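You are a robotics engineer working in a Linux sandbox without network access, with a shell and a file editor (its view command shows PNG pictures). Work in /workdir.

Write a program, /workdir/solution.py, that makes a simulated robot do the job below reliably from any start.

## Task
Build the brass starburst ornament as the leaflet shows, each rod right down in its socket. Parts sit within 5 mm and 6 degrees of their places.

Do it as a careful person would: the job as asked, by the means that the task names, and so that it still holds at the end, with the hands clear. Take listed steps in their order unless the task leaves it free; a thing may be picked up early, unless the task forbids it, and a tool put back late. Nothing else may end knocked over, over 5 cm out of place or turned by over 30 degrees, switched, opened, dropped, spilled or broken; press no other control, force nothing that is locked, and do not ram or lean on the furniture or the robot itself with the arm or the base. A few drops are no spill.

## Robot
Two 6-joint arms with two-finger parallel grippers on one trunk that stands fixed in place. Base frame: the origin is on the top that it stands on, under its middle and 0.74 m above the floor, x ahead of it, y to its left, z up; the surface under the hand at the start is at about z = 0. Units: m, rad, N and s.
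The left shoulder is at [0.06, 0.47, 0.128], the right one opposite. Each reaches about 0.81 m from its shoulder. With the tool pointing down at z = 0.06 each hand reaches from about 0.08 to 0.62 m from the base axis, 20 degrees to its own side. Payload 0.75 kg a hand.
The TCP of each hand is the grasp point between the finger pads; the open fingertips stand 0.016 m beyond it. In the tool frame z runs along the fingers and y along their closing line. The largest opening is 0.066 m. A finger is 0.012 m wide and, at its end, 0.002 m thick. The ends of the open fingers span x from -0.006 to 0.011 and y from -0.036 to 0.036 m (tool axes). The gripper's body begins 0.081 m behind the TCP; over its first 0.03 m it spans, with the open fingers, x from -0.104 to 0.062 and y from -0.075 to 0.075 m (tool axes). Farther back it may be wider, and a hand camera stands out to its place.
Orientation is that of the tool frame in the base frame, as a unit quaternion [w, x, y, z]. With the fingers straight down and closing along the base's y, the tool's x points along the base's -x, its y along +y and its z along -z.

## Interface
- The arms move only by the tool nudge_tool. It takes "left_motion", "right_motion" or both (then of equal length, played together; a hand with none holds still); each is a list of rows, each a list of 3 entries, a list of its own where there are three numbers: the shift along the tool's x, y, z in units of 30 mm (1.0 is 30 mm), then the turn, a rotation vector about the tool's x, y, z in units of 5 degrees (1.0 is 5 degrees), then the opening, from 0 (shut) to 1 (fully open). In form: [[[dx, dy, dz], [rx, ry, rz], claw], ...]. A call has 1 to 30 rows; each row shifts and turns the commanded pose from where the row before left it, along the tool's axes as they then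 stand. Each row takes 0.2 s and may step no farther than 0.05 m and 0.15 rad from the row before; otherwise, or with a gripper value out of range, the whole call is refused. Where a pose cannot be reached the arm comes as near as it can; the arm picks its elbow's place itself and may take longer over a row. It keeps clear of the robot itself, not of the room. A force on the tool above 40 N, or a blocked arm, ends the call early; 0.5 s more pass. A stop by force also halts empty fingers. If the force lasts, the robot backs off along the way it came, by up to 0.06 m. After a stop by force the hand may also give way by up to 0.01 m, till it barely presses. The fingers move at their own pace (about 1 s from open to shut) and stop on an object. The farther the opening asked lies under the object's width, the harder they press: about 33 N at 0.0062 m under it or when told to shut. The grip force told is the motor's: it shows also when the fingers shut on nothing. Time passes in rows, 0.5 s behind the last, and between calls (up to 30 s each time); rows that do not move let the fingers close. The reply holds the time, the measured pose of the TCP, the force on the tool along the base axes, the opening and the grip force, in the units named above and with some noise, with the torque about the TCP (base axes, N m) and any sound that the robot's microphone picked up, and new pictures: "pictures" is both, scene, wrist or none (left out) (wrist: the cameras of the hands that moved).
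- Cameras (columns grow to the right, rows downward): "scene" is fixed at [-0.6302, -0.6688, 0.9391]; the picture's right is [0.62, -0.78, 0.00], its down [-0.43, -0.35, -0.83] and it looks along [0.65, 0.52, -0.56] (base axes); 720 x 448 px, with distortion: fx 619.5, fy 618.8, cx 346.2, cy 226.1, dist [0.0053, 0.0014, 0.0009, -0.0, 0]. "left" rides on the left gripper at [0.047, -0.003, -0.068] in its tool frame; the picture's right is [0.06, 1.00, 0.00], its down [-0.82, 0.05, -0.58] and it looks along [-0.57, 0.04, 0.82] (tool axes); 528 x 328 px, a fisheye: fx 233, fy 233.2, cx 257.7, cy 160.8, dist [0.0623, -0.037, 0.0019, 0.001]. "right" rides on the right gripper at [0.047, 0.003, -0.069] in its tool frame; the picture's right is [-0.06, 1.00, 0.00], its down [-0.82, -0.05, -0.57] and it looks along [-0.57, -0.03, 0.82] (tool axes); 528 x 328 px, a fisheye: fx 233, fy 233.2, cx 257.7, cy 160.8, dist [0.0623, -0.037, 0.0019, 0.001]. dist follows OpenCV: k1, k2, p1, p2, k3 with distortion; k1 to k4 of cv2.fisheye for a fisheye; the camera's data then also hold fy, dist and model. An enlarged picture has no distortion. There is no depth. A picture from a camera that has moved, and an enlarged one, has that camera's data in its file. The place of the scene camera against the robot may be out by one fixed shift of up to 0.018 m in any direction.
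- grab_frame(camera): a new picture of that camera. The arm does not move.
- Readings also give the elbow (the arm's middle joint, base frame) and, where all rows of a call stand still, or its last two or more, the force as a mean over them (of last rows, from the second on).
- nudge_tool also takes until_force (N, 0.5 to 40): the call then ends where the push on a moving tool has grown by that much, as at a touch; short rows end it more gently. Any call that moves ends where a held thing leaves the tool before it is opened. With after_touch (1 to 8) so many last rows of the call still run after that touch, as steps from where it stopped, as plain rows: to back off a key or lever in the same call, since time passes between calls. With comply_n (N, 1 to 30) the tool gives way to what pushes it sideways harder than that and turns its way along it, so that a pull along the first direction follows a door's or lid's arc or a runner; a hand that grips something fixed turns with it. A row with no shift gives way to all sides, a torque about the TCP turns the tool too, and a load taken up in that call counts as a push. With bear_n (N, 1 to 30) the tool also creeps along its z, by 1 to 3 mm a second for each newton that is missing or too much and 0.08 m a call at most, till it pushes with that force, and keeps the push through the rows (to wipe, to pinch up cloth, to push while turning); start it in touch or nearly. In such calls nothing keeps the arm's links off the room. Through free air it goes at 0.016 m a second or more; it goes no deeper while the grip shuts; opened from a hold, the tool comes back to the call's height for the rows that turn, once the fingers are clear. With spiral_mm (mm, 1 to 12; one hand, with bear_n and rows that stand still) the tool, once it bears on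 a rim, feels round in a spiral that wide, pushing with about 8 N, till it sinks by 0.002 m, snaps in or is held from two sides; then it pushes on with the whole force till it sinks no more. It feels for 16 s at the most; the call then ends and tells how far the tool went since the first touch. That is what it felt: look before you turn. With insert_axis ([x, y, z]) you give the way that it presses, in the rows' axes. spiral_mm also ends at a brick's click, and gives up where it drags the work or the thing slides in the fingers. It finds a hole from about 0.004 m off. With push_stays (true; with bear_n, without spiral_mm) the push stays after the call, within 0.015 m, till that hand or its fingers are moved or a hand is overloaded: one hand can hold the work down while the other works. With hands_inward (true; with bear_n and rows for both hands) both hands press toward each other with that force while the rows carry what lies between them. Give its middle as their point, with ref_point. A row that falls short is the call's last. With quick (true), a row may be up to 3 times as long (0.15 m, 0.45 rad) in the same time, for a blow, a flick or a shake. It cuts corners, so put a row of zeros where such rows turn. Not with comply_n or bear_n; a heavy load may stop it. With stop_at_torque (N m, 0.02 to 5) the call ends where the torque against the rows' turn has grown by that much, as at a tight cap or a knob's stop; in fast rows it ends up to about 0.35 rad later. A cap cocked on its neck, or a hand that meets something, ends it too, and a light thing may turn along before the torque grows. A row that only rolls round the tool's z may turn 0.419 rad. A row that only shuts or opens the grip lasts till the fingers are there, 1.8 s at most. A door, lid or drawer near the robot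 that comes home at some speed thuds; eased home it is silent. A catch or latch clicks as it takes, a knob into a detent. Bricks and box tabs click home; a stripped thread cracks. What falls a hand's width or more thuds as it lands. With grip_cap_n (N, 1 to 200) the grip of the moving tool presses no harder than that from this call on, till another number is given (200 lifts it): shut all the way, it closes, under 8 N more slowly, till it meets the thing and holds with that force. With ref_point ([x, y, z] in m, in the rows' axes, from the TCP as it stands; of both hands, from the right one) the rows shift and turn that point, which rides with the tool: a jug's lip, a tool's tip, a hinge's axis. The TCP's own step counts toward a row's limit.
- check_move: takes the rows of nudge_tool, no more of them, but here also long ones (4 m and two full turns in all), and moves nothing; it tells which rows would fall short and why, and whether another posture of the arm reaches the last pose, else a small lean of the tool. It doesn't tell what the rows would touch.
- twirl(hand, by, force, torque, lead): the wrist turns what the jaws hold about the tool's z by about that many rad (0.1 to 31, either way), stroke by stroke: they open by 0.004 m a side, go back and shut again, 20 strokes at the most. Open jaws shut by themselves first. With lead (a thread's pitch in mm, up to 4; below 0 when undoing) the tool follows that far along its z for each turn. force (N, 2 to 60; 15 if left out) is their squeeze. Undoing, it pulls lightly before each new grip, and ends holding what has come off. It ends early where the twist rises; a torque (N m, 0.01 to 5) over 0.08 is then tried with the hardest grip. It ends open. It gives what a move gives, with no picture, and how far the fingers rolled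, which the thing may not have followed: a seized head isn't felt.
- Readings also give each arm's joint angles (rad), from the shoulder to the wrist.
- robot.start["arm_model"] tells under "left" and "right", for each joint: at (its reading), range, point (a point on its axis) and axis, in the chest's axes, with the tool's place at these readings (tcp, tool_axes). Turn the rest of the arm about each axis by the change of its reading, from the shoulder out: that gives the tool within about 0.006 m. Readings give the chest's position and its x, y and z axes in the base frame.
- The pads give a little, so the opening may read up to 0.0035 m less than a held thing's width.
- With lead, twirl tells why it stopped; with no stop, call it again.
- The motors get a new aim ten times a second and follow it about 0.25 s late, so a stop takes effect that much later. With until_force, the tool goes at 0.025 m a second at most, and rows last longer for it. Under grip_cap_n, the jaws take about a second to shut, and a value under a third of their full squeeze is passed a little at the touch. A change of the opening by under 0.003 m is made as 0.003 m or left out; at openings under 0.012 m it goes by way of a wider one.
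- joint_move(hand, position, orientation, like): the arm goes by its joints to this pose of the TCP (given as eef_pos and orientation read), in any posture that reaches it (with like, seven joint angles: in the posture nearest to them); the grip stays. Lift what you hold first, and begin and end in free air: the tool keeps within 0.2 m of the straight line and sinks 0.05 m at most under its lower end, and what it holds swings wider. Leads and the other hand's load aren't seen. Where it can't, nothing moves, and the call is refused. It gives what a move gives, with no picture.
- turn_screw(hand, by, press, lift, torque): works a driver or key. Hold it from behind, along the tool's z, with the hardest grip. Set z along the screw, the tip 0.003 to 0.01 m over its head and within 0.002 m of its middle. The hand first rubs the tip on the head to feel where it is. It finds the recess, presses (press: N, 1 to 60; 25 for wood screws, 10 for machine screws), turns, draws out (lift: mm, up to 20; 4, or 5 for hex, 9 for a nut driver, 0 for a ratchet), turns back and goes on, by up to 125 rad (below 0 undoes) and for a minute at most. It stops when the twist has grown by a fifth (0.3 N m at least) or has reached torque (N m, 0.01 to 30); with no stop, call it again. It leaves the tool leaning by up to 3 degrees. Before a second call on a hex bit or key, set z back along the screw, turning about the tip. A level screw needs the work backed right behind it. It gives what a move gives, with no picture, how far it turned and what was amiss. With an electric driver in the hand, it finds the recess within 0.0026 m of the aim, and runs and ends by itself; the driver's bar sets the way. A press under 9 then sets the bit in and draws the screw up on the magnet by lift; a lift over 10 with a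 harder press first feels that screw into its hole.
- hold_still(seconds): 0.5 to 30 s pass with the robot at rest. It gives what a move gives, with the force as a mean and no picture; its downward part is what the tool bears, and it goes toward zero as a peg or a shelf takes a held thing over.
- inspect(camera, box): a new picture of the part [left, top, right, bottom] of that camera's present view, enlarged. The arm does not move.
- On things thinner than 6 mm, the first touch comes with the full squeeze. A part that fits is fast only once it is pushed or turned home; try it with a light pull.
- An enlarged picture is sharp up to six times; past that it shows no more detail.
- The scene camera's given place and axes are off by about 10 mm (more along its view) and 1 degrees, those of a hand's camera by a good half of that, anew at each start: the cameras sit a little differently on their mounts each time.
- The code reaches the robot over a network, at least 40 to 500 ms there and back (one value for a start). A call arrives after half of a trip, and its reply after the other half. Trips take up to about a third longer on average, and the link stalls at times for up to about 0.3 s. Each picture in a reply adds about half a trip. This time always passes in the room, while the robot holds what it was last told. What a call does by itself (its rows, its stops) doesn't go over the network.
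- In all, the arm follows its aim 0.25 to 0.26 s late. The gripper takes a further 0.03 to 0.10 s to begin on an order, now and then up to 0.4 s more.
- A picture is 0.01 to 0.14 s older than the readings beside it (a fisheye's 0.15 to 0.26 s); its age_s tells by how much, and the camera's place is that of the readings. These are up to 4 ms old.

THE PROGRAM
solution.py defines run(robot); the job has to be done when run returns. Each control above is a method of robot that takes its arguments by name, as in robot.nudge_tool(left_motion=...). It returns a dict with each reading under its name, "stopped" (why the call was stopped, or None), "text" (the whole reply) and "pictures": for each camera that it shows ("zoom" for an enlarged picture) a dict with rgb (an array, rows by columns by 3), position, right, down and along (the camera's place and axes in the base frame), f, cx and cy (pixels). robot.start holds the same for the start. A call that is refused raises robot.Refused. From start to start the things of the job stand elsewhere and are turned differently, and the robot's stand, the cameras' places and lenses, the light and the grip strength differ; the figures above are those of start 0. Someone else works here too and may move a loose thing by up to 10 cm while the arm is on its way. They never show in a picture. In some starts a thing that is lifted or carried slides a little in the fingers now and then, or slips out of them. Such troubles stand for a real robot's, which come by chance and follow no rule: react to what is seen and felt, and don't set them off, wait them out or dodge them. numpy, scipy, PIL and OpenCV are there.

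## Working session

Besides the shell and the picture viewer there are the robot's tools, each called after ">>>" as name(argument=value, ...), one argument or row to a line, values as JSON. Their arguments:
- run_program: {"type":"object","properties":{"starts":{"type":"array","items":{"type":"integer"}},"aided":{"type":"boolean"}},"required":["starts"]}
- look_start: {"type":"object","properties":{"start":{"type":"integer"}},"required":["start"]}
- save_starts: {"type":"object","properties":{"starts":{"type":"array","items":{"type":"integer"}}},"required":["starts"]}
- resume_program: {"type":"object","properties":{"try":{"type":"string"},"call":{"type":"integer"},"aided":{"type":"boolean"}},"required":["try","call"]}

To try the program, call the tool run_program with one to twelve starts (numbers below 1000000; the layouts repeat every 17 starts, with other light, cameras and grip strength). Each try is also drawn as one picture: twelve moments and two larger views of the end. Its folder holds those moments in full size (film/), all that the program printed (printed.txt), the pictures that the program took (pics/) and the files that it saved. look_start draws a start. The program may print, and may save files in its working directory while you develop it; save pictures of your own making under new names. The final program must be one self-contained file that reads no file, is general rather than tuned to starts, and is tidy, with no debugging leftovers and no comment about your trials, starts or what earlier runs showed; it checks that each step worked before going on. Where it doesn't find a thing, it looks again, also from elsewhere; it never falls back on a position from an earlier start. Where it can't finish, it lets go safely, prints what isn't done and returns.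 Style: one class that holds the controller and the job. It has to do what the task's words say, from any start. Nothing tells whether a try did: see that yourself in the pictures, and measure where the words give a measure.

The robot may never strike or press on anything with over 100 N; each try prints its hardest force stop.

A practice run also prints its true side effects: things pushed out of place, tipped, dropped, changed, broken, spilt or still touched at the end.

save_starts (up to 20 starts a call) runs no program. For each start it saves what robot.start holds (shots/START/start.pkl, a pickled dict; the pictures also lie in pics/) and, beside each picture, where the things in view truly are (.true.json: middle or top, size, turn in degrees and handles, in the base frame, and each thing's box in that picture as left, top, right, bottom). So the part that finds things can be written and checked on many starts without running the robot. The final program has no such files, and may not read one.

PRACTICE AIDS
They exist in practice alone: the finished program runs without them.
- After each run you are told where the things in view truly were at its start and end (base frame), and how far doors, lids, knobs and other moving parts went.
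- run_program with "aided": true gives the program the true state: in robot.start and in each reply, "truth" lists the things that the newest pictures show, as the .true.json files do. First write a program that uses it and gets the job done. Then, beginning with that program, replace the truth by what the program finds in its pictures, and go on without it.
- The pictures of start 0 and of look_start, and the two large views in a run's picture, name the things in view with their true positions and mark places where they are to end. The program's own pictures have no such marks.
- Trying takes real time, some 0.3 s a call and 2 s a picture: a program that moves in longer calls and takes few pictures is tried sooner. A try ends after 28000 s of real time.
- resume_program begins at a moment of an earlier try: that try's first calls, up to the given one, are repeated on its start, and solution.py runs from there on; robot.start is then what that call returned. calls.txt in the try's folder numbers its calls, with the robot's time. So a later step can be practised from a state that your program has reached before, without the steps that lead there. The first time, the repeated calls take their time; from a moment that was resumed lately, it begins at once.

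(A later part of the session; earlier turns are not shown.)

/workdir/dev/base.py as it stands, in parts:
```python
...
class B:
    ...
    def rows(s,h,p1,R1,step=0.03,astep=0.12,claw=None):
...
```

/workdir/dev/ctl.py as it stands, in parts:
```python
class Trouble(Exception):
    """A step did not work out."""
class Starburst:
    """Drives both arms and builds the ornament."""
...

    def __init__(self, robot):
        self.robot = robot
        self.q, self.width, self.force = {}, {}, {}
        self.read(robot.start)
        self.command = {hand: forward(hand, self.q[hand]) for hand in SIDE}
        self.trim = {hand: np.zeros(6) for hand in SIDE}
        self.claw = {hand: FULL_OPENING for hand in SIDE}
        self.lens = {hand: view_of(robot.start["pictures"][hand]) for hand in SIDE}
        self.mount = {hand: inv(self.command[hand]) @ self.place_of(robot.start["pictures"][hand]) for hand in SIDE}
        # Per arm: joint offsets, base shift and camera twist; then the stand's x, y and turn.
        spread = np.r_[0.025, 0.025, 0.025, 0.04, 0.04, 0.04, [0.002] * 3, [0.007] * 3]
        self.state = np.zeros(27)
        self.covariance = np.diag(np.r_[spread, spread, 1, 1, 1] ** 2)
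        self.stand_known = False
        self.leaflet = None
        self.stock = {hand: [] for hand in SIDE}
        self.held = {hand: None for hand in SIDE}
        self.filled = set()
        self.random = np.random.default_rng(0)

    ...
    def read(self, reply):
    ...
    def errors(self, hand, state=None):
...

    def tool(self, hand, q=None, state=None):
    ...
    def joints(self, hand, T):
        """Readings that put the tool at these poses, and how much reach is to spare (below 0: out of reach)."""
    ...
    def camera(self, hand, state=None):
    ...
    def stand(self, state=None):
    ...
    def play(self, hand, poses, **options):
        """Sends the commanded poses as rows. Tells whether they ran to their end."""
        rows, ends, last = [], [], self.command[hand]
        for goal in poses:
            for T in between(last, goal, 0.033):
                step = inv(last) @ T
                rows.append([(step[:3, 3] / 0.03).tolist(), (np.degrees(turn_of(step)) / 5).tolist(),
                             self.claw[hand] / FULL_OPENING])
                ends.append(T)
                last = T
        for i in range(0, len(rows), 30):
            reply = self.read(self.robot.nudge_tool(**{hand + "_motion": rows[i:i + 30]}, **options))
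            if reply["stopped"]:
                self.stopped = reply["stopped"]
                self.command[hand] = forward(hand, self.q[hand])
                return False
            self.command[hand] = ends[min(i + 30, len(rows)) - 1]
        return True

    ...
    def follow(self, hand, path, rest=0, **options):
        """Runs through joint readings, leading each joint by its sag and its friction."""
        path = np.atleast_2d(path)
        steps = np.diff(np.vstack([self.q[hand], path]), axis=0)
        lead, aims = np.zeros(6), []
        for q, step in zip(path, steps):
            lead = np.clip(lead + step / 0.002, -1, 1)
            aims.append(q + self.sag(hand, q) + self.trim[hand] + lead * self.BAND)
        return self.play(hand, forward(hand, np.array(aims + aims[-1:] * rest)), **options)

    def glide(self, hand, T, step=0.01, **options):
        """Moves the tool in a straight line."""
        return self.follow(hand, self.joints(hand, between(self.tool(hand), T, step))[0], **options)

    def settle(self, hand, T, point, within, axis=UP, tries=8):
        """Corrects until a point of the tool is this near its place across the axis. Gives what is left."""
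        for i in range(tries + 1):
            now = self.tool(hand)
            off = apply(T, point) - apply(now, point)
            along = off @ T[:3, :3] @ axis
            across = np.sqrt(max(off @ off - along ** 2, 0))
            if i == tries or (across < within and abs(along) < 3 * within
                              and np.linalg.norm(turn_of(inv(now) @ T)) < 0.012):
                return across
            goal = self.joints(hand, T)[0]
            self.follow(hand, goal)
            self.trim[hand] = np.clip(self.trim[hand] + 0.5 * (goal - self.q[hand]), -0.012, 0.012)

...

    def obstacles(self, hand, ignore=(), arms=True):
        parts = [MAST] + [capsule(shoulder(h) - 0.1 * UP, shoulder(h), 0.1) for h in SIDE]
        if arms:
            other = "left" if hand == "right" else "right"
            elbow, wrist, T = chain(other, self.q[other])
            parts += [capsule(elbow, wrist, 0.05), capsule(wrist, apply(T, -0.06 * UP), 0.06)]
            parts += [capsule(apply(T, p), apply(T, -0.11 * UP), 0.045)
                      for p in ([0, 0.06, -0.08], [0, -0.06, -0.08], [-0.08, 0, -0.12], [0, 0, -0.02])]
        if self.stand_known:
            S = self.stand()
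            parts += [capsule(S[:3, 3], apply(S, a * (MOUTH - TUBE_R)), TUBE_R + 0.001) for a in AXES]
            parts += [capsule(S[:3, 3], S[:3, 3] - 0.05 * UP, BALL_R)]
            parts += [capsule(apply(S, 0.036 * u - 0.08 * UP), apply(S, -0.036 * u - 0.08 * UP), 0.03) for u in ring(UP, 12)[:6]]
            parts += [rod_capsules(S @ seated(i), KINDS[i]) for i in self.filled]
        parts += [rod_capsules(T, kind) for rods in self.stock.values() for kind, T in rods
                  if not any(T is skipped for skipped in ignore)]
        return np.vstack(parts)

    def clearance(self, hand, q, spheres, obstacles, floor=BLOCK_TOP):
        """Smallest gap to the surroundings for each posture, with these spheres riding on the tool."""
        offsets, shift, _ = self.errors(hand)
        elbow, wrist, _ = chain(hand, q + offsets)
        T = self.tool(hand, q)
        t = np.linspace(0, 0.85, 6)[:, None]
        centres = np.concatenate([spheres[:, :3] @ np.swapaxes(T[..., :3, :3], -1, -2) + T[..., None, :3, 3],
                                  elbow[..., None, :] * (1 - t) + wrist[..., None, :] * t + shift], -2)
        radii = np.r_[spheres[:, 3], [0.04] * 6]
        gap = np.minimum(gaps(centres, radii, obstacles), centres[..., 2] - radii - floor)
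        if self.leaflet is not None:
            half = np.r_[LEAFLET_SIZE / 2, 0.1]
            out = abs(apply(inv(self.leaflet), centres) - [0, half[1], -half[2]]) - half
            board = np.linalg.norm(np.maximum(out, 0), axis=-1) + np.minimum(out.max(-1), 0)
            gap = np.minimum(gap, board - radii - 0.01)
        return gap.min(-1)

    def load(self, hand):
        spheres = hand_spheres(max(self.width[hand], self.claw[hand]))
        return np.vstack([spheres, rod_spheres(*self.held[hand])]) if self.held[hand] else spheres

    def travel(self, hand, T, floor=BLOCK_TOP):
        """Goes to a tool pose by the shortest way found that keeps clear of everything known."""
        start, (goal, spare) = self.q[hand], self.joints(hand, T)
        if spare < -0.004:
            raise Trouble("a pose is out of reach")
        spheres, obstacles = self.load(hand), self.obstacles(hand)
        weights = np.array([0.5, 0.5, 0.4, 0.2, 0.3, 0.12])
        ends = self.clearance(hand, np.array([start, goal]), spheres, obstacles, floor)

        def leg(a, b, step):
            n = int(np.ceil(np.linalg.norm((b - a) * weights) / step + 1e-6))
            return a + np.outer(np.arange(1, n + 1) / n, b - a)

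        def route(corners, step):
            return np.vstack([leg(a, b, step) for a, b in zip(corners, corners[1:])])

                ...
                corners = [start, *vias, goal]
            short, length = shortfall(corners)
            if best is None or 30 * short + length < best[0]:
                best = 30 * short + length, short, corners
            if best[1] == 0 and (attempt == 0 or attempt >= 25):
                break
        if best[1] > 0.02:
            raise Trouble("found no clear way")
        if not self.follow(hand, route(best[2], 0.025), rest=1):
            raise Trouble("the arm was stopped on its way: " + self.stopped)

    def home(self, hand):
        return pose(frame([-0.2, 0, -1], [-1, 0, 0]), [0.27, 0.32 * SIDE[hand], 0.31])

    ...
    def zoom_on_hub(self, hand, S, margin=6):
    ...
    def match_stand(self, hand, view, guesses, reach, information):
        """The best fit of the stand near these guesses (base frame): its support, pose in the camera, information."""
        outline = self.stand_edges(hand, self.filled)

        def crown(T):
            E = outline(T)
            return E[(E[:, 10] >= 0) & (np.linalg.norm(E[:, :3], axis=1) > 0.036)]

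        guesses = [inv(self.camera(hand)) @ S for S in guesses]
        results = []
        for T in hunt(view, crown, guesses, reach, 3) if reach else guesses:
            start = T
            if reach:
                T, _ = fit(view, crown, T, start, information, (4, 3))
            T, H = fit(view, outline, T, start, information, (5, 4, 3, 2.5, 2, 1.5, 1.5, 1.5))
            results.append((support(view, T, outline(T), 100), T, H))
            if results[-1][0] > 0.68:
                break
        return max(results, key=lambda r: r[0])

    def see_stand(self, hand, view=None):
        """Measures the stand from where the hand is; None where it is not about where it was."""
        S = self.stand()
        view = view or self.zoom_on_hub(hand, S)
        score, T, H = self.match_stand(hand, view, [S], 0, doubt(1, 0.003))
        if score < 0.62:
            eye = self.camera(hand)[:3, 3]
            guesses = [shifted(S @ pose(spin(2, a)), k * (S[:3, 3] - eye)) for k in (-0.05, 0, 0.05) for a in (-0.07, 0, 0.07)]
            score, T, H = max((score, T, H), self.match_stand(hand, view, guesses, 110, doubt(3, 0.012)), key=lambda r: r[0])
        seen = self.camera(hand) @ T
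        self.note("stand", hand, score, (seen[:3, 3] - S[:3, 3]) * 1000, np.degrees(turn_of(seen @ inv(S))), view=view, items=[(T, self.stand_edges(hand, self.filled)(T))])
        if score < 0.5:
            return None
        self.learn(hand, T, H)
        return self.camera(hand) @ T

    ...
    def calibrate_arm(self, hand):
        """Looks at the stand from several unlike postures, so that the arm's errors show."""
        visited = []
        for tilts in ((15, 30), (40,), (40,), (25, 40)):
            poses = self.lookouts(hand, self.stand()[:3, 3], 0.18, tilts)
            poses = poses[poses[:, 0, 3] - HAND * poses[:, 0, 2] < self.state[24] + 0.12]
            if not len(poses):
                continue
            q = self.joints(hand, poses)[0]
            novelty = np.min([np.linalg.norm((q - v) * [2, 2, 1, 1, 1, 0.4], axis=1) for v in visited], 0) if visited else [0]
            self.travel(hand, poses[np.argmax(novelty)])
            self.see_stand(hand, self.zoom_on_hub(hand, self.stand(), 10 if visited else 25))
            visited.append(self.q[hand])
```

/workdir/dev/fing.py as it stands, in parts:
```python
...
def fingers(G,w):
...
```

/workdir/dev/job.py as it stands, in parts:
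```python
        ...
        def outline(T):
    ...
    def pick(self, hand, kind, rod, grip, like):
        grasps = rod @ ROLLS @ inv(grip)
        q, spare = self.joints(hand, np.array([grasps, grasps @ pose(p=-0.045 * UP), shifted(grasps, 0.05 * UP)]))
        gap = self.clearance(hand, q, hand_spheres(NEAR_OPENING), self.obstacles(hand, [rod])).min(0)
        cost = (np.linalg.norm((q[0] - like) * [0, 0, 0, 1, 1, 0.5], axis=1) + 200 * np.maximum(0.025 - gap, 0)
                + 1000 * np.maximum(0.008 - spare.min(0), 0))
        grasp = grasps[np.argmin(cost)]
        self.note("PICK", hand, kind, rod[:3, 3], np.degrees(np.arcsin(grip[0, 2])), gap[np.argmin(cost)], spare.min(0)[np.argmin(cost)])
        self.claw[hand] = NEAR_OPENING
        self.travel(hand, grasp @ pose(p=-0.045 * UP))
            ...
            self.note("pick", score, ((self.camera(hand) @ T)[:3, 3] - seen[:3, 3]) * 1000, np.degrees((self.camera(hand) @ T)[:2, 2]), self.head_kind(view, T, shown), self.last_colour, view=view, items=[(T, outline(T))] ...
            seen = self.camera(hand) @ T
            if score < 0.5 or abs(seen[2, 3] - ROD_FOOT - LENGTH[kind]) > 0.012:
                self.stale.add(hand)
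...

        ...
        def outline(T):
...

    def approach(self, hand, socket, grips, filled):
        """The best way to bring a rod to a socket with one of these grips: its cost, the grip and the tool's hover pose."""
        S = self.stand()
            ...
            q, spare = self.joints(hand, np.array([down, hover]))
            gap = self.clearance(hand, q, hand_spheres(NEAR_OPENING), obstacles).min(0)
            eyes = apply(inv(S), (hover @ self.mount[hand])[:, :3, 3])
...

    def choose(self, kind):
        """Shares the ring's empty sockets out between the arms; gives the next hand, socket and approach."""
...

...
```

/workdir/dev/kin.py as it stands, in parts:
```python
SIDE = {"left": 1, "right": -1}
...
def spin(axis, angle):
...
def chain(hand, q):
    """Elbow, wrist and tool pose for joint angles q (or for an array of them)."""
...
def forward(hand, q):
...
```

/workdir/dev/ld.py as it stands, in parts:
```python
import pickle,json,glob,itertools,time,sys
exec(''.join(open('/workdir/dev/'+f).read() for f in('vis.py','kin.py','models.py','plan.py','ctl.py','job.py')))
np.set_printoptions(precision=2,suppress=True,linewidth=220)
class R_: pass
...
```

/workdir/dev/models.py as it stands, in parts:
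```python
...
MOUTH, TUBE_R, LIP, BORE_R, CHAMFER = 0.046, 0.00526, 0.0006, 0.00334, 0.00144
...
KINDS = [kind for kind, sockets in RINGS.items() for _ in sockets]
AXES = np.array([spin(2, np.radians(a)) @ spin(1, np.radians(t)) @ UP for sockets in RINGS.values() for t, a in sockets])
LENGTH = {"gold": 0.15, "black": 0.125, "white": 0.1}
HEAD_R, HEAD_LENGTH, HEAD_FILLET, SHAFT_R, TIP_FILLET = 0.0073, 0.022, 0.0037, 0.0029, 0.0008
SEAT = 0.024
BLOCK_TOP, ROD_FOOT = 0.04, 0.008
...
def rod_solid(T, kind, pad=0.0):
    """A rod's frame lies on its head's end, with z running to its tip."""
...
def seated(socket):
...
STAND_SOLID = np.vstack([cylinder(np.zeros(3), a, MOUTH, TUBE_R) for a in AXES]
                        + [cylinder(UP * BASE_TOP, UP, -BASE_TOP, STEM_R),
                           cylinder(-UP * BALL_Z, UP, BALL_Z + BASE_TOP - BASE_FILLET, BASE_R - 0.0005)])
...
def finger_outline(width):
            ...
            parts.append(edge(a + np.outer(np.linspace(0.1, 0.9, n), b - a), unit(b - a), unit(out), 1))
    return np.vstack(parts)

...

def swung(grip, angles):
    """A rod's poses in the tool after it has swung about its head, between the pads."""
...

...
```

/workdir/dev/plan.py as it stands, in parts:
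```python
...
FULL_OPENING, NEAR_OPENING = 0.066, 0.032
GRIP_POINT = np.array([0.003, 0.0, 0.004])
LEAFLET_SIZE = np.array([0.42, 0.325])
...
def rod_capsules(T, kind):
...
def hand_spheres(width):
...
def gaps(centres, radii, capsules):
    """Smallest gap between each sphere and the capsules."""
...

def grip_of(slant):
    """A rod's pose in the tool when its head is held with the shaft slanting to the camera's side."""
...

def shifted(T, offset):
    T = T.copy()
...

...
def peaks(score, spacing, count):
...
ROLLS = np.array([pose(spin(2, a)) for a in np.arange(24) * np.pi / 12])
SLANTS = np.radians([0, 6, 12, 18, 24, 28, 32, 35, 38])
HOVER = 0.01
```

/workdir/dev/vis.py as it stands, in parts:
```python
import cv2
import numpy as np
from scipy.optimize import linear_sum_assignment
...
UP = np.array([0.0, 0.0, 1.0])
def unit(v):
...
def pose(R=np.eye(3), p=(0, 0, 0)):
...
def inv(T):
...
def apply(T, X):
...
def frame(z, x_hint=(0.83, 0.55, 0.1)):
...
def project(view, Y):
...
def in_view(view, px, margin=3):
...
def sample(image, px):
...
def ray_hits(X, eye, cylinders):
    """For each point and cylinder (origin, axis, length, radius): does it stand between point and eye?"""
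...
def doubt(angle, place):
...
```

```bash
cd /workdir/dev; mkdir -p old; cp *.py old/; python3 - <<'EOF'
def edit(name,*pairs):
    s=open(name).read()
    for p in pairs:
        if len(p)==2:
            assert p[0] in s,p[0]; s=s.replace(p[0],p[1])
        else:
            i=s.index(p[0]); j=s.index(p[1],i) if p[1] else len(s); s=s[:i]+p[2]+s[j:]
    open(name,'w').write(s)
import inspect
open('ed.py','w').write('''def edit(name,*pairs):
    s=open(name).read()
    for p in pairs:
        if len(p)==2:
            assert p[0] in s,p[0]; s=s.replace(p[0],p[1])
        else:
            i=s.index(p[0]); j=s.index(p[1],i) if p[1] else len(s); s=s[:i]+p[2]+s[j:]
    open(name,'w').write(s)
''')
edit('vis.py',('import cv2\n','from collections import Counter\nfrom types import SimpleNamespace\n\nimport cv2\n'))
edit('models.py',('def swung',None,'''def slant_of(grip):
    return np.arctan2(grip[0, 2], grip[2, 2])

def swung(grip, angles):
    """A rod's poses in the tool after it has swung about its head, between the pads."""
    pivot = apply(grip, UP * HEAD_LENGTH / 2)
    T = np.tile(pose(p=pivot), np.shape(angles) + (1, 1))
    T[..., :3, :3] = spin(1, angles)
    return T @ pose(p=-pivot) @ pose(frame(grip[:3, 2], np.cross([0, 1, 0], grip[:3, 2])), grip[:3, 3])

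def likely_tips(view, mount, grip, kind):
    """Scans along a held rod's image for cross edges that end a smooth stretch: how clear each is, and its grip."""
    eye, w = mount[:3, 3], np.linspace(-0.9, 0.9, 21)
    sight = apply(grip, UP * HEAD_LENGTH / 2) - eye
    end_on = np.arctan2(sight[0], sight[2]) - slant_of(grip)
    side = -np.sign(end_on)
    grips = swung(grip, end_on + side * np.radians(np.arange(0, 85, 0.05)))
    arc = np.stack([side * SHAFT_R * np.cos(w), SHAFT_R * np.sin(w), np.full(21, LENGTH[kind] - 0.0003), np.ones(21)])
    X = np.swapaxes(grips @ arc, 1, 2)[..., :3]
    px = project(view, apply(inv(mount), X))
    d = np.float32(unit(np.gradient(px, axis=0)))
    g = (sample(view["gx"], px) * d[..., :1] + sample(view["gy"], px) * d[..., 1:]).mean(1)
    light = g.mean(1)
    bare = in_view(view, px).all(1) & ~ray_hits(X[:, 10], eye, rod_solid(grip, kind, 0.0002)[:1])[:, 0]
    strength = np.hypot(light, 2 * np.linalg.norm(g - light[:, None], axis=1)) * bare
    behind = np.lib.stride_tricks.sliding_window_view(strength[:-21], 120).max(1)
    clearness = strength[140:] * bare[100:-40] / (behind + 0.05)
    return [(clearness[i], grips[140 + i]) for i, _ in peaks(np.float32(clearness[:, None] - 1), 21, 4)]
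'''))
edit('plan.py',
('GRIP_POINT = np.array([0.003, 0.0, 0.004])','GRIP_POINT, TIP_GRIP_POINT = np.array([0.003, 0.0, 0.004]), np.array([0.0055, 0.0, 0.01])\nROOM_LOW, ROOM_HIGH = np.array([-0.3, -0.68, 0.0]), np.array([0.68, 0.555, 1.0])'),
('def grip_of','def shifted','''def grip_of(slant, point=GRIP_POINT):
    """A rod's pose in the tool when its head is held with the shaft slanting so far to the camera's side."""
    R = spin(1, np.radians(slant))
    return pose(R, point - R[:, 2] * HEAD_LENGTH / 2)

def box_gaps(centres, radii, place, half):
    out = abs(apply(inv(place), centres)) - half
    return np.linalg.norm(np.maximum(out, 0), axis=-1) + np.minimum(out.max(-1), 0) - radii

'''),
('SLANTS = np.radians([0, 6, 12, 18, 24, 28, 32, 35, 38])','''# A held rod's tip shows either beyond the fingertips or, slanting far the other way, in the gap between the fingers.
SLANTS = {"gold": (0, 6, 12, 16, -50, -57), "black": (0, 6, 12, 16, 20, -50, -57), "white": (0, 6, 12, 18, 24, -52, -58)}
LYING_SLANTS = (-54, -60, -68, -76)'''))
edit('ctl.py',
('        self.leaflet = None\n','        self.boxes = {}\n'),
('            if reply["stopped"]:','    def sag','''            if reply["stopped"]:
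                self.command[hand] = forward(hand, self.q[hand])
                raise Trouble(reply["stopped"])
            self.command[hand] = ends[min(i + 30, len(rows)) - 1]

'''),
('Sends the commanded poses as rows. Tells whether they ran to their end.','Sends the commanded poses as rows.'),
('        return self.play(hand, forward','        self.play(hand, forward'),
('        return self.follow(hand, self.joints','        self.follow(hand, self.joints'),
('-0.012, 0.012)','-self.TRIM, self.TRIM)'),
('    def __init__','    TRIM = np.array([12, 20, 24, 12, 12, 12]) * 1e-3\n\n    def __init__'),
('1e-3\n\n    TRIM','1e-3\n    TRIM'),
('    def obstacles(self, hand, ignore=(), arms=True):','    def obstacles(self, hand, ignore=None, arms=True):'),
('        parts += [rod_capsules(T, kind) for rods','        return np.vstack(parts)','        parts += [rod_capsules(rod.pose, rod.kind) for rod in self.stock if rod is not ignore]\n'),
('self.stock = {hand: [] for hand in SIDE}','self.stock = []'),
('    def clearance','    def load','''    def clearance(self, hand, q, spheres, obstacles, low=False):
        """Smallest gap to the surroundings for each posture; when low, the fingers may come down to the table."""
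        offsets, shift, _ = self.errors(hand)
        elbow, wrist, _ = chain(hand, q + offsets)
        T = self.tool(hand, q)
        t = np.linspace(0, 0.85, 6)[:, None]
        centres = np.concatenate([spheres[:, :3] @ np.swapaxes(T[..., :3, :3], -1, -2) + T[..., None, :3, 3],
                                  elbow[..., None, :] * (1 - t) + wrist[..., None, :] * t + shift], -2)
        radii = np.r_[spheres[:, 3], [0.04] * 6]
        gap = np.minimum(centres - ROOM_LOW, ROOM_HIGH - centres).min(-1) - radii
        gap[..., :len(spheres)] += 0.03 * (low & (spheres[:, 2] > -0.06))
        for place, half in self.boxes.values():
            gap = np.minimum(gap, box_gaps(centres, radii, place, half))
        return np.minimum(gap, gaps(centres, radii, obstacles)).min(-1)

'''),
('def travel(self, hand, T, floor=BLOCK_TOP):','def travel(self, hand, T):'),
(', obstacles, floor)',', obstacles)'),
('        if not self.follow(hand, route','    def home','        self.follow(hand, route(best[2], 0.025), rest=1)\n\n'),
('    def see_stand','        seen = self.camera(hand) @ T\n','''    def see_stand(self, hand, margin=6, reach=110):
        """Measures the stand from where the hand is; None where it is not about where it was."""
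        S = self.stand()
        view = self.zoom_on_hub(hand, S, margin)
        score, T, H = self.match_stand(hand, view, [S], 0, doubt(1, 0.003) if reach else doubt(0.6, 0.002))
        if score < 0.62 and reach:
            eye = self.camera(hand)[:3, 3]
            guesses = [shifted(S @ pose(spin(2, a)), k * (S[:3, 3] - eye)) for k in (-0.05, 0, 0.05) for a in (-0.07, 0, 0.07)]
            score, T, H = max((score, T, H), self.match_stand(hand, view, guesses, reach, doubt(3, 0.012)), key=lambda r: r[0])
'''),
('self.see_stand(hand, self.zoom_on_hub(hand, self.stand(), 10 if visited else 25))','self.see_stand(hand, 10 if visited else 25)'),
('outline(T), 100), T, H','outline(T), 70), T, H'),
)
edit('job.py',
('    def approach','    def choose','''    def approach(self, hand, socket, grip, filled):
        """The best way to bring a rod to a socket with this grip: its cost, and the tool's pose over the socket."""
        S = self.stand()
        obstacles = np.vstack([self.obstacles(hand, arms=False)]
                              + [rod_capsules(S @ seated(i), KINDS[i]) for i in filled - self.filled])
        solids = np.vstack([STAND_SOLID[-1:]] + [rod_solid(seated(i), KINDS[i], 0.002) for i in filled])
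        mouth = np.outer(MOUTH + np.linspace(-0.005, 0.015, 5), AXES[socket])
        down = S @ seated(socket) @ ROLLS @ inv(grip)
        hover = shifted(down, S[:3, :3] @ AXES[socket] * (MOUTH + HOVER - SEAT))
        q, spare = self.joints(hand, np.array([down, hover]))
        gap = self.clearance(hand, q, hand_spheres(NEAR_OPENING), obstacles).min(0)
        eyes = apply(inv(S), (hover @ self.mount[hand])[:, :3, 3])
        hidden = np.array([ray_hits(mouth, eye, solids).any(1).mean() for eye in eyes])
        cost = (steep(0.016 - spare.min(0)) + steep(0.016 - gap) + 2 * hidden + 0.05 * (q[1][:, [3, 5]] ** 2).sum(1))
        best = np.argmin(cost)
        self.last = spare.min(0)[best], gap[best], q[1][best]
        return cost[best], hover[best]

'''))
open('plan.py','a').write('''
def steep(excess):
    """A cost that is 1 where a margin is just kept, and grows quickly beyond."""
    return np.exp(np.minimum(excess / 0.005, 20))
''')
EOF
cat > plantest.py <<'EOF'
exec(open('/workdir/dev/ld.py').read())
for n in range(17):
    r=R_(); r.start=pickle.load(open(f'../shots/{n}/start.pkl','rb'))
    th={}
    for f in glob.glob(f'../shots/{n}/**/*.true.json',recursive=True):
        for t in json.load(open(f))['things']: th[t['name']]=t
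    s=Starburst(r); st=th['starburst stand']; s.state[24:]=*st['centre'][:2],np.radians(st['yaw']); s.stand_known=True
    out=f'{n} {st["centre"][:2]} '
    for kind in LENGTH:
        ids=[i for i in range(13) if KINDS[i]==kind]; filled=set(range(ids[-1]+1))
        def way(h,i,a):
            c=s.approach(h,i,grip_of(a),filled-{i})[0]; return (c+min((a/18)**2,2.5+abs(a)/30),a,*s.last)
        o={(h,i):min((way(h,i,a) for a in SLANTS[kind] if len(sys.argv)<2 or a<0),key=lambda w:w[0]) for h in SIDE for i in ids}
        best=min(itertools.combinations(ids,(len(ids)+1)//2),key=lambda L:sum(o['left' if i in L else 'right',i][0] for i in ids))
        ch=[o['left' if i in best else 'right',i] for i in ids]
        out+=' | '+' '.join(f'{c[1]}' for c in ch)+f' sp{min(c[2] for c in ch)*1e3:.0f} gap{min(c[3] for c in ch)*1e3:.0f}'
    print(out)
EOF
python3 plantest.py 2>&1 | grep -v -i warn; python3 plantest.py A 2>&1 | grep -v -i warn | cut -c1-150
```

```text
0 [0.221, 0.103]  | 0 sp27 gap103 | 12 0 16 6 0 12 sp23 gap24 | 0 0 -52 0 -52 0 sp35 gap29
1 [0.227, 0.057]  | 6 sp33 gap103 | 0 0 20 0 0 0 sp30 gap28 | 12 0 18 0 -52 24 sp23 gap12
2 [0.173, 0.061]  | 6 sp37 gap103 | 0 6 0 0 0 0 sp31 gap27 | 0 24 0 -52 24 0 sp17 gap15
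3 [0.266, -0.022]  | -50 sp42 gap107 | 0 0 20 6 0 0 sp22 gap27 | 6 0 24 0 0 0 sp26 gap24
4 [0.28, 0.086]  | 6 sp34 gap103 | 0 12 0 16 12 0 sp24 gap26 | 0 0 0 -52 0 12 sp34 gap20
5 [0.267, -0.055]  | -50 sp36 gap107 | 6 0 12 0 0 20 sp21 gap22 | 0 0 0 0 0 18 sp28 gap26
6 [0.274, 0.08]  | 6 sp33 gap103 | 6 0 20 6 0 0 sp22 gap28 | 0 0 -52 0 -52 0 sp24 gap28
7 [0.163, -0.003]  | 12 sp21 gap103 | 0 6 0 0 0 0 sp25 gap27 | 6 0 -52 -52 0 0 sp32 gap26
8 [0.22, 0.094]  | 6 sp40 gap103 | 0 0 -57 0 12 0 sp33 gap18 | 12 0 6 0 24 -52 sp24 gap5
9 [0.199, 0.012]  | 12 sp25 gap103 | 0 0 0 0 20 0 sp32 gap27 | 0 24 12 0 6 0 sp23 gap16
10 [0.257, 0.084]  | 6 sp36 gap103 | 0 0 12 0 16 6 sp25 gap27 | 24 0 0 0 -52 0 sp20 gap14
11 [0.131, 0.044]  | 6 sp36 gap103 | 6 0 0 16 0 0 sp27 gap21 | 0 -52 6 -52 6 0 sp11 gap13
12 [0.279, 0.096]  | 6 sp36 gap103 | 0 -50 6 0 0 12 sp29 gap23 | 0 -58 0 -52 0 0 sp25 gap25
13 [0.284, 0.097]  | 6 sp35 gap103 | 0 6 -50 0 0 0 sp30 gap14 | 6 12 12 0 -52 0 sp21 gap27
14 [0.268, -0.011]  | -50 sp56 gap107 | 0 0 -50 0 0 0 sp31 gap19 | 0 18 0 6 0 0 sp28 gap28
15 [0.302, 0.04]  | 16 sp27 gap103 | 0 0 0 16 20 0 sp21 gap26 | 0 6 0 -52 0 12 sp28 gap20
16 [0.295, 0.102]  | 6 sp35 gap103 | 0 0 12 -50 0 0 sp24 gap13 | 0 6 18 12 0 24 sp19 gap21
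0 [0.221, 0.103]  | -50 sp39 gap107 | -50 -50 -50 -50 -50 -50 sp37 gap21 | -52 -52 -52 -52 -52 -52 sp32 gap20
1 [0.227, 0.057]  | -50 sp45 gap107 | -50 -50 -50 -50 -50 -50 sp36 gap24 | -52 -52 -58 -52 -52 -52 sp29 gap25
2 [0.173, 0.061]  | -50 sp40 gap107 | -50 -50 -50 -50 -50 -50 sp27 gap17 | -52 -52 -52 -52 -52 -52 sp34 gap22
3 [0.266, -0.022]  | -50 sp42 gap107 | -50 -50 -50 -50 -50 -50 sp27 gap23 | -52 -52 -52 -52 -52 -52 sp39 gap29
4 [0.28, 0.086]  | -50 sp46 gap107 | -50 -50 -50 -50 -50 -50 sp22 gap21 | -52 -52 -52 -52 -52 -52 sp34 gap22
5 [0.267, -0.055]  | -50 sp36 gap107 | -50 -50 -50 -50 -50 -50 sp21 gap21 | -52 -52 -52 -52 -52 -52 sp32 gap28
6 [0.274, 0.08]  | -50 sp39 gap107 | -50 -50 -50 -50 -50 -50 sp41 gap22 | -52 -52 -52 -52 -52 -52 sp24 gap28
7 [0.163, -0.003]  | -50 sp56 gap107 | -50 -50 -50 -50 -50 -50 sp35 gap18 | -52 -52 -52 -52 -52 -52 sp39 gap26
8 [0.22, 0.094]  | -50 sp44 gap107 | -50 -50 -57 -50 -50 -50 sp36 gap18 | -52 -52 -52 -52 -52 -52 sp30 gap5
9 [0.199, 0.012]  | -50 sp55 gap107 | -50 -50 -50 -50 -50 -50 sp37 gap21 | -52 -52 -52 -52 -52 -52 sp34 gap25
10 [0.257, 0.084]  | -50 sp58 gap107 | -50 -50 -50 -50 -50 -50 sp34 gap21 | -52 -52 -52 -52 -52 -52 sp28 gap27
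11 [0.131, 0.044]  | -50 sp43 gap107 | -50 -50 -50 -50 -50 -50 sp30 gap16 | -52 -52 -52 -52 -52 -52 sp11 gap13
12 [0.279, 0.096]  | -50 sp39 gap107 | -50 -50 -50 -50 -50 -50 sp36 gap22 | -52 -58 -52 -52 -52 -52 sp31 gap25
13 [0.284, 0.097]  | -50 sp39 gap107 | -50 -50 -50 -50 -50 -50 sp35 gap18 | -52 -52 -52 -52 -52 -52 sp37 gap20
14 [0.268, -0.011]  | -50 sp56 gap107 | -50 -50 -50 -50 -50 -50 sp31 gap19 | -52 -52 -52 -52 -52 -52 sp33 gap29
15 [0.302, 0.04]  | -50 sp50 gap107 | -50 -50 -50 -50 -50 -50 sp38 gap22 | -52 -52 -52 -52 -52 -52 sp35 gap26
16 [0.295, 0.102]  | -50 sp55 gap107 | -50 -50 -50 -50 -50 -50 sp39 gap16 | -52 -52 -52 -52 -52 -52 sp23 gap29
```

```bash
cd /workdir/dev && ls -la && wc -l *.py && cat vis.py kin.py
```

```text
total 6736
drwxr-xr-x 3 agent agent    4096 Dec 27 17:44 .
drwxr-xr-x 8 agent agent    4096 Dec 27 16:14 ..
-rw-r--r-- 1 agent agent    3919 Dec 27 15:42 ba.py
-rw-r--r-- 1 agent agent    2840 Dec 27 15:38 base.py
-rw-r--r-- 1 agent agent    2191 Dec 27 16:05 base2.py
-rw-r--r-- 1 agent agent     134 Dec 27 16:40 build.sh
-rw-r--r-- 1 agent agent   19762 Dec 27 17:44 ctl.py
-rw-r--r-- 1 agent agent     276 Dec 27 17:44 ed.py
-rw-r--r-- 1 agent agent  174771 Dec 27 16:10 err.pkl
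-rw-r--r-- 1 agent agent    1240 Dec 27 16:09 err.py
-rw-r--r-- 1 agent agent    1532 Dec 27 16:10 err2.py
-rw-r--r-- 1 agent agent    1287 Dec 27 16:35 err3.py
-rw-r--r-- 1 agent agent    2031 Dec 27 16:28 exp1.py
-rw-r--r-- 1 agent agent      29 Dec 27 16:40 exp2.py
-rw-r--r-- 1 agent agent    4164 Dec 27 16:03 fing.py
-rw-r--r-- 1 agent agent     896 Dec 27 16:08 fric.py
-rw-r--r-- 1 agent agent     795 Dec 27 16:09 fric2.py
-rw-r--r-- 1 agent agent    1698 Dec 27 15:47 geo.pkl
-rw-r--r-- 1 agent agent    6666 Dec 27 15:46 geo.py
-rw-r--r-- 1 agent agent    2682 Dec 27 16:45 hooks.py
-rw-r--r-- 1 agent agent   21282 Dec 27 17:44 job.py
-rw-r--r-- 1 agent agent    1963 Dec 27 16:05 kin.py
-rw-r--r-- 1 agent agent     851 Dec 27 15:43 lay.py
-rw-r--r-- 1 agent agent    1287 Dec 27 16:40 ld.py
-rw-r--r-- 1 agent agent    1085 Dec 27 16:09 lib.py
-rw-r--r-- 1 agent agent 1290657 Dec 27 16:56 m0.png
-rw-r--r-- 1 agent agent  605870 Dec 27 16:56 m1.png
-rw-r--r-- 1 agent agent 2346206 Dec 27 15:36 m2.png
-rw-r--r-- 1 agent agent    9237 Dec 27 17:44 models.py
-rw-r--r-- 1 agent agent    1106 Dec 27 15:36 mont.py
drwxr-xr-x 2 agent agent    4096 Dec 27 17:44 old
-rw-r--r-- 1 agent agent    4079 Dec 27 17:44 plan.py
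-rw-r--r-- 1 agent agent    1128 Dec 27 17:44 plantest.py
-rw-r--r-- 1 agent agent     949 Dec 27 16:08 plot.py
-rw-r--r-- 1 agent agent    1156 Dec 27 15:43 reach.py
-rw-r--r-- 1 agent agent     808 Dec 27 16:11 rodgeo.py
-rw-r--r-- 1 agent agent    1962 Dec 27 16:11 room.py
-rw-r--r-- 1 agent agent     734 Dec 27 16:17 sheet.py
-rw-r--r-- 1 agent agent     992 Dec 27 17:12 sm.py
-rw-r--r-- 1 agent agent     261 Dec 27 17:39 t.py
-rw-r--r-- 1 agent agent 2263142 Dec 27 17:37 v.png
-rw-r--r-- 1 agent agent    7963 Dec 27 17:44 vis.py
    70 ba.py
    51 base.py
    30 base2.py
   379 ctl.py
     8 ed.py
    18 err.py
    19 err2.py
    16 err3.py
    33 exp1.py
     1 exp2.py
    61 fing.py
    12 fric.py
    12 fric2.py
   111 geo.py
    41 hooks.py
   364 job.py
    42 kin.py
    16 lay.py
    20 ld.py
    15 lib.py
   158 models.py
    21 mont.py
    80 plan.py
    17 plantest.py
    11 plot.py
    23 reach.py
    13 rodgeo.py
    28 room.py
    12 sheet.py
    16 sm.py
     4 t.py
   176 vis.py
  1878 total
from collections import Counter
from types import SimpleNamespace

import cv2
import numpy as np
from scipy.optimize import linear_sum_assignment
from scipy.spatial.transform import Rotation

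UP = np.array([0.0, 0.0, 1.0])

def unit(v):
    v = np.asarray(v, float)
    return v / (np.linalg.norm(v, axis=-1, keepdims=True) + 1e-12)

def turn(v):
    return Rotation.from_rotvec(np.array(v, float)).as_matrix()

def turn_of(R):
    return Rotation.from_matrix(np.array(R[:3, :3])).as_rotvec()

def pose(R=np.eye(3), p=(0, 0, 0)):
    T = np.eye(4)
    T[:3, :3], T[:3, 3] = R, p
    return T

def inv(T):
    return pose(T[:3, :3].T, -T[:3, :3].T @ T[:3, 3])

def apply(T, X):
    return np.asarray(X) @ T[:3, :3].T + T[:3, 3]

def frame(z, x_hint=(0.83, 0.55, 0.1)):
    z = unit(z)
    x = unit(np.asarray(x_hint, float) - z * np.dot(x_hint, z))
    return np.c_[x, np.cross(z, x), z]

def ring(axis, n):
    w = (np.arange(n) + 0.5) * 2 * np.pi / n
    return np.c_[np.cos(w), np.sin(w)] @ frame(axis)[:, :2].T

def view_of(picture, blur=0.8):
    rgb = cv2.GaussianBlur(np.asarray(picture["rgb"], np.float32), (0, 0), blur)
    glare = np.float32(rgb.min(2) > 238)
    rgb = rgb * (110 / max(float(np.mean(rgb)), 30)) + 15
    root = 2 * np.sqrt(rgb)
    view = {k: picture.get(k) for k in ("f", "cx", "cy", "dist", "model")}
    view.update(fy=picture.get("fy", picture["f"]), size=np.array(rgb.shape[1::-1]), log=np.log(rgb), glare=glare,
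                gx=cv2.Sobel(root, -1, 1, 0) / 8, gy=cv2.Sobel(root, -1, 0, 1) / 8)
    return view

def project(view, Y):
    Y = np.asarray(Y)
    if view.get("model") == "fisheye":
        r = np.hypot(Y[..., 0], Y[..., 1]) + 1e-12
        t = np.arctan2(r, Y[..., 2])
        scale = t * np.polyval(np.r_[view["dist"][::-1], 1], np.minimum(t, 1.3) ** 2) / r
    else:
        scale = 1 / np.maximum(Y[..., 2], 1e-3)
    return Y[..., :2] * scale[..., None] * [view["f"], view["fy"]] + [view["cx"], view["cy"]]

def in_view(view, px, margin=3):
    return ((px > margin) & (px < view["size"] - 1 - margin)).all(-1)

def sample(image, px):
    if not np.size(px):
        return np.zeros(np.shape(px)[:-1] + image.shape[2:])
    return cv2.remap(image, np.asarray(px, np.float32), None, cv2.INTER_LINEAR, borderMode=cv2.BORDER_REPLICATE)

def edge(X, along, out, sign=0.0):
    """Outline points as rows: place, tangent, outward normal, and +1 where the outside is brighter."""
    return np.c_[X, np.broadcast_to(along, X.shape), np.broadcast_to(out, X.shape), np.full(len(X), sign)]

def side_outline(eye, origin, axis, radius, stations):
    e = eye - origin - axis * np.dot(eye - origin, axis)
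    k = min(radius / (np.linalg.norm(e) + 1e-9), 1)
    normals = [unit(e) * k + s * np.cross(axis, unit(e)) * np.sqrt(1 - k * k) for s in (1, -1)]
    return np.vstack([edge(origin + np.outer(stations, axis) + radius * n, axis, n) for n in normals])

def end_outline(eye, centre, axis, radius, fillet, n):
    u = ring(axis, n)
    core = centre - axis * fillet + u * (radius - fillet)
    across, ahead = ((eye - core) * u).sum(1), (eye - core) @ axis
    out = unit(u * abs(ahead)[:, None] + np.outer(abs(across), axis))
    return edge(core + fillet * out, np.cross(axis, u), out)[across * ahead < 0]

def ray_hits(X, eye, cylinders):
    """For each point and cylinder (origin, axis, length, radius): does it stand between point and eye?"""
    A, U, length, radius = cylinders[:, :3], cylinders[:, 3:6], cylinders[:, 6], cylinders[:, 7]
    V = eye - X
    pa, va = X @ U.T - (A * U).sum(1), V @ U.T
    va = np.where(abs(va) < 1e-12, 1e-12, va)
    a = (V * V).sum(1)[:, None] - va ** 2 + 1e-15
    b = (X * V).sum(1)[:, None] - V @ A.T - pa * va
    c = (X * X).sum(1)[:, None] - 2 * X @ A.T + (A * A).sum(1) - pa ** 2 - radius ** 2
    root = np.sqrt(np.maximum(b * b - a * c, 0))
    s0, s1 = -pa / va, (length - pa) / va
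    enter = np.maximum(np.maximum((-b - root) / a, np.minimum(s0, s1)), 0)
    leave = np.minimum(np.minimum((-b + root) / a, np.maximum(s0, s1)), 1)
    return enter < leave

def trace(view, T, E):
    """Pixels and outward picture normals of outline points, for the thing's pose T in the camera."""
    Y = apply(T, E[:, :3])
    px = project(view, Y)
    t = unit(project(view, Y + 1e-4 * E[:, 3:6] @ T[:3, :3].T) - px)
    n = np.c_[t[:, 1], -t[:, 0]]
    out = project(view, Y + 1e-4 * E[:, 6:9] @ T[:3, :3].T) - px
    return Y, px, n * np.where((out * n).sum(1) < 0, -1, 1)[:, None]

def contrast(view, px, n, sign, offsets):
    q = px[:, None] + offsets[None, :, None] * n[:, None]
    g = sample(view["gx"], q) * n[:, None, :1] + sample(view["gy"], q) * n[:, None, 1:]
    light = g.mean(2)
    hue = np.linalg.norm(g - light[..., None], axis=2)
    return np.where(sign[:, None] > 0, np.maximum(light, 0) * 1.5, np.hypot(light, 2 * hue))

def measure(view, T, E, sigma):
    Y, px, n = trace(view, T, E)
    s = np.linspace(-2.5 * sigma, 2.5 * sigma, int(max(21, 7 * sigma)))
    e = contrast(view, px, n, E[:, 9], s)
    w = (e / (1 + e / 1.5)) ** 3 * np.exp(-0.5 * (s / sigma) ** 2) + 1e-9
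    w /= w.sum(1, keepdims=True)
    shift = w @ s
    spread = w @ s ** 2 - shift ** 2
    weight = np.minimum((w * e).sum(1) / 0.35, 1) ** 2 / (1 + 2 * spread / sigma ** 2) * in_view(view, px)
    return Y, px, n, shift, weight

def fit(view, outline, T, prior, information, sigmas):
    """Pulls the pose T (thing in camera) onto the picture's edges; gives it with its information matrix."""
    H = information
    for sigma in sigmas:
        E = outline(T)
        if len(E) < 10:
            break
        Y, px, n, shift, weight = measure(view, T, E, sigma)
        g = np.stack([((project(view, Y + 1e-5 * a) - px) * n).sum(1) / 1e-5 for a in np.eye(3)], 1)
        J = np.c_[np.cross(Y - T[:3, 3], g), g]
        off = np.r_[turn_of(T[:3, :3] @ prior[:3, :3].T), T[:3, 3] - prior[:3, 3]]
        step = np.zeros(6)
        for _ in range(3):
            w = weight / (1 + ((shift - J @ step) / (0.6 * sigma)) ** 2) / sigma ** 2
            H = J.T @ (J * w[:, None]) + information
            step = np.linalg.solve(H, 1.25 * J.T @ (w * shift) - information @ off)
        T = pose(turn(step[:3]) @ T[:3, :3], T[:3, 3] + step[3:])
    return T, H

def evidence(view, T, E):
    """For each outline point: has the picture an edge right there, and could it show one?"""
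    _, px, n = trace(view, T, E)
    s = np.arange(-5, 5.1, 0.5)
    e = contrast(view, px, n, E[:, 9], s)
    near, far = e[:, abs(s) <= 1].max(1), e[:, abs(s) >= 2.5].mean(1)
    peak = abs(s[abs(s) <= 2.5][e[:, abs(s) <= 2.5].argmax(1)]) <= 1
    found = peak & (near > 0.1) & (near > 1.3 * far)
    blinded = sample(view["glare"], np.stack([px - 2 * n, px + 2 * n], 1)).min(1) > 0.5
    return found, in_view(view, px) & (found | ~blinded)

def support(view, T, E, least=1):
    """The share of the outline that the picture bears out, counted over at least so many points."""
    found, fair = evidence(view, T, E)
    return (found & fair).sum() / max(fair.sum(), least)

def doubt(angle, place):
    return np.diag(1 / np.r_[np.radians(angle) * np.ones(3), place * np.ones(3)] ** 2)

def sweep(view, camera, E, xs, ys):
    """For each shift (x, y) of an outline over the table, how well the picture's edges match it."""
    shifts = np.stack([*np.meshgrid(xs, ys, indexing="ij"), np.zeros((len(xs), len(ys)))], -1) @ camera[:3, :3]
    total = np.zeros(shifts.shape[:2], np.float32)
    for point, tangent in zip(apply(inv(camera), E[:, :3]), E[:, 3:6] @ camera[:3, :3]):
        px = project(view, point + shifts)
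        t = np.float32(unit(project(view, point + shifts + 1e-4 * tangent) - px))
        gx, gy = sample(view["gx"], px), sample(view["gy"], px)
        across, along = [np.linalg.norm(g, axis=2) for g in (gx * t[..., 1:] - gy * t[..., :1], gx * t[..., :1] + gy * t[..., 1:])]
        total += (across - along) / (across + along + 0.6) * in_view(view, px)
    return total / len(E)

SIDE = {"left": 1, "right": -1}
UPPER_ARM, ELBOW_SET, FOREARM, HAND = 0.3059, 0.1962, 0.3, 0.1998

def spin(axis, angle):
    angle = np.asarray(angle, float)
    i, j = (axis + 1) % 3, (axis + 2) % 3
    R = np.zeros(angle.shape + (3, 3))
    R[..., axis, axis] = 1
    R[..., i, i] = R[..., j, j] = np.cos(angle)
    R[..., j, i], R[..., i, j] = np.sin(angle), -np.sin(angle)
    return R

def shoulder(hand):
    return np.array([0.06, 0.47 * SIDE[hand], 0.128])

def chain(hand, q):
    """Elbow, wrist and tool pose for joint angles q (or for an array of them)."""
    q, s = np.asarray(q, float), -SIDE[hand]
    waist = spin(2, s * q[..., 0])
    elbow = shoulder(hand) + UPPER_ARM * (waist @ spin(1, q[..., 1] + ELBOW_SET))[..., 2]
    fore = waist @ spin(1, q[..., 1] + q[..., 2])
    wrist = elbow + FOREARM * fore[..., 2]
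    T = np.zeros(q.shape[:-1] + (4, 4))
    T[..., :3, :3] = fore @ spin(2, s * q[..., 3]) @ spin(1, q[..., 4]) @ spin(2, s * q[..., 5])
    T[..., :3, 3], T[..., 3, 3] = wrist + HAND * T[..., :3, 2], 1
    return elbow, wrist, T

def forward(hand, q):
    return chain(hand, q)[2]

def backward(hand, T):
    """Joint angles (elbow up, wrist not flipped) for tool poses, and the wrist's distance from the shoulder."""
    s = -SIDE[hand]
    w = T[..., :3, 3] - HAND * T[..., :3, 2] - shoulder(hand)
    span = np.linalg.norm(w, axis=-1)
    bend = np.arccos(np.clip((span ** 2 - UPPER_ARM ** 2 - FOREARM ** 2) / (2 * UPPER_ARM * FOREARM), -1, 1))
    heading = np.arctan2(w[..., 1], w[..., 0])
    upper = np.arccos(w[..., 2] / span) - np.arctan2(FOREARM * np.sin(bend), UPPER_ARM + FOREARM * np.cos(bend))
    R = np.swapaxes(spin(2, heading) @ spin(1, upper + bend), -1, -2) @ T[..., :3, :3]
    return np.stack([s * heading, upper - ELBOW_SET, bend + ELBOW_SET, s * np.arctan2(R[..., 1, 2], R[..., 0, 2]),
                     np.arccos(np.clip(R[..., 2, 2], -1, 1)), s * np.arctan2(R[..., 2, 1], -R[..., 2, 0])], -1), span
```

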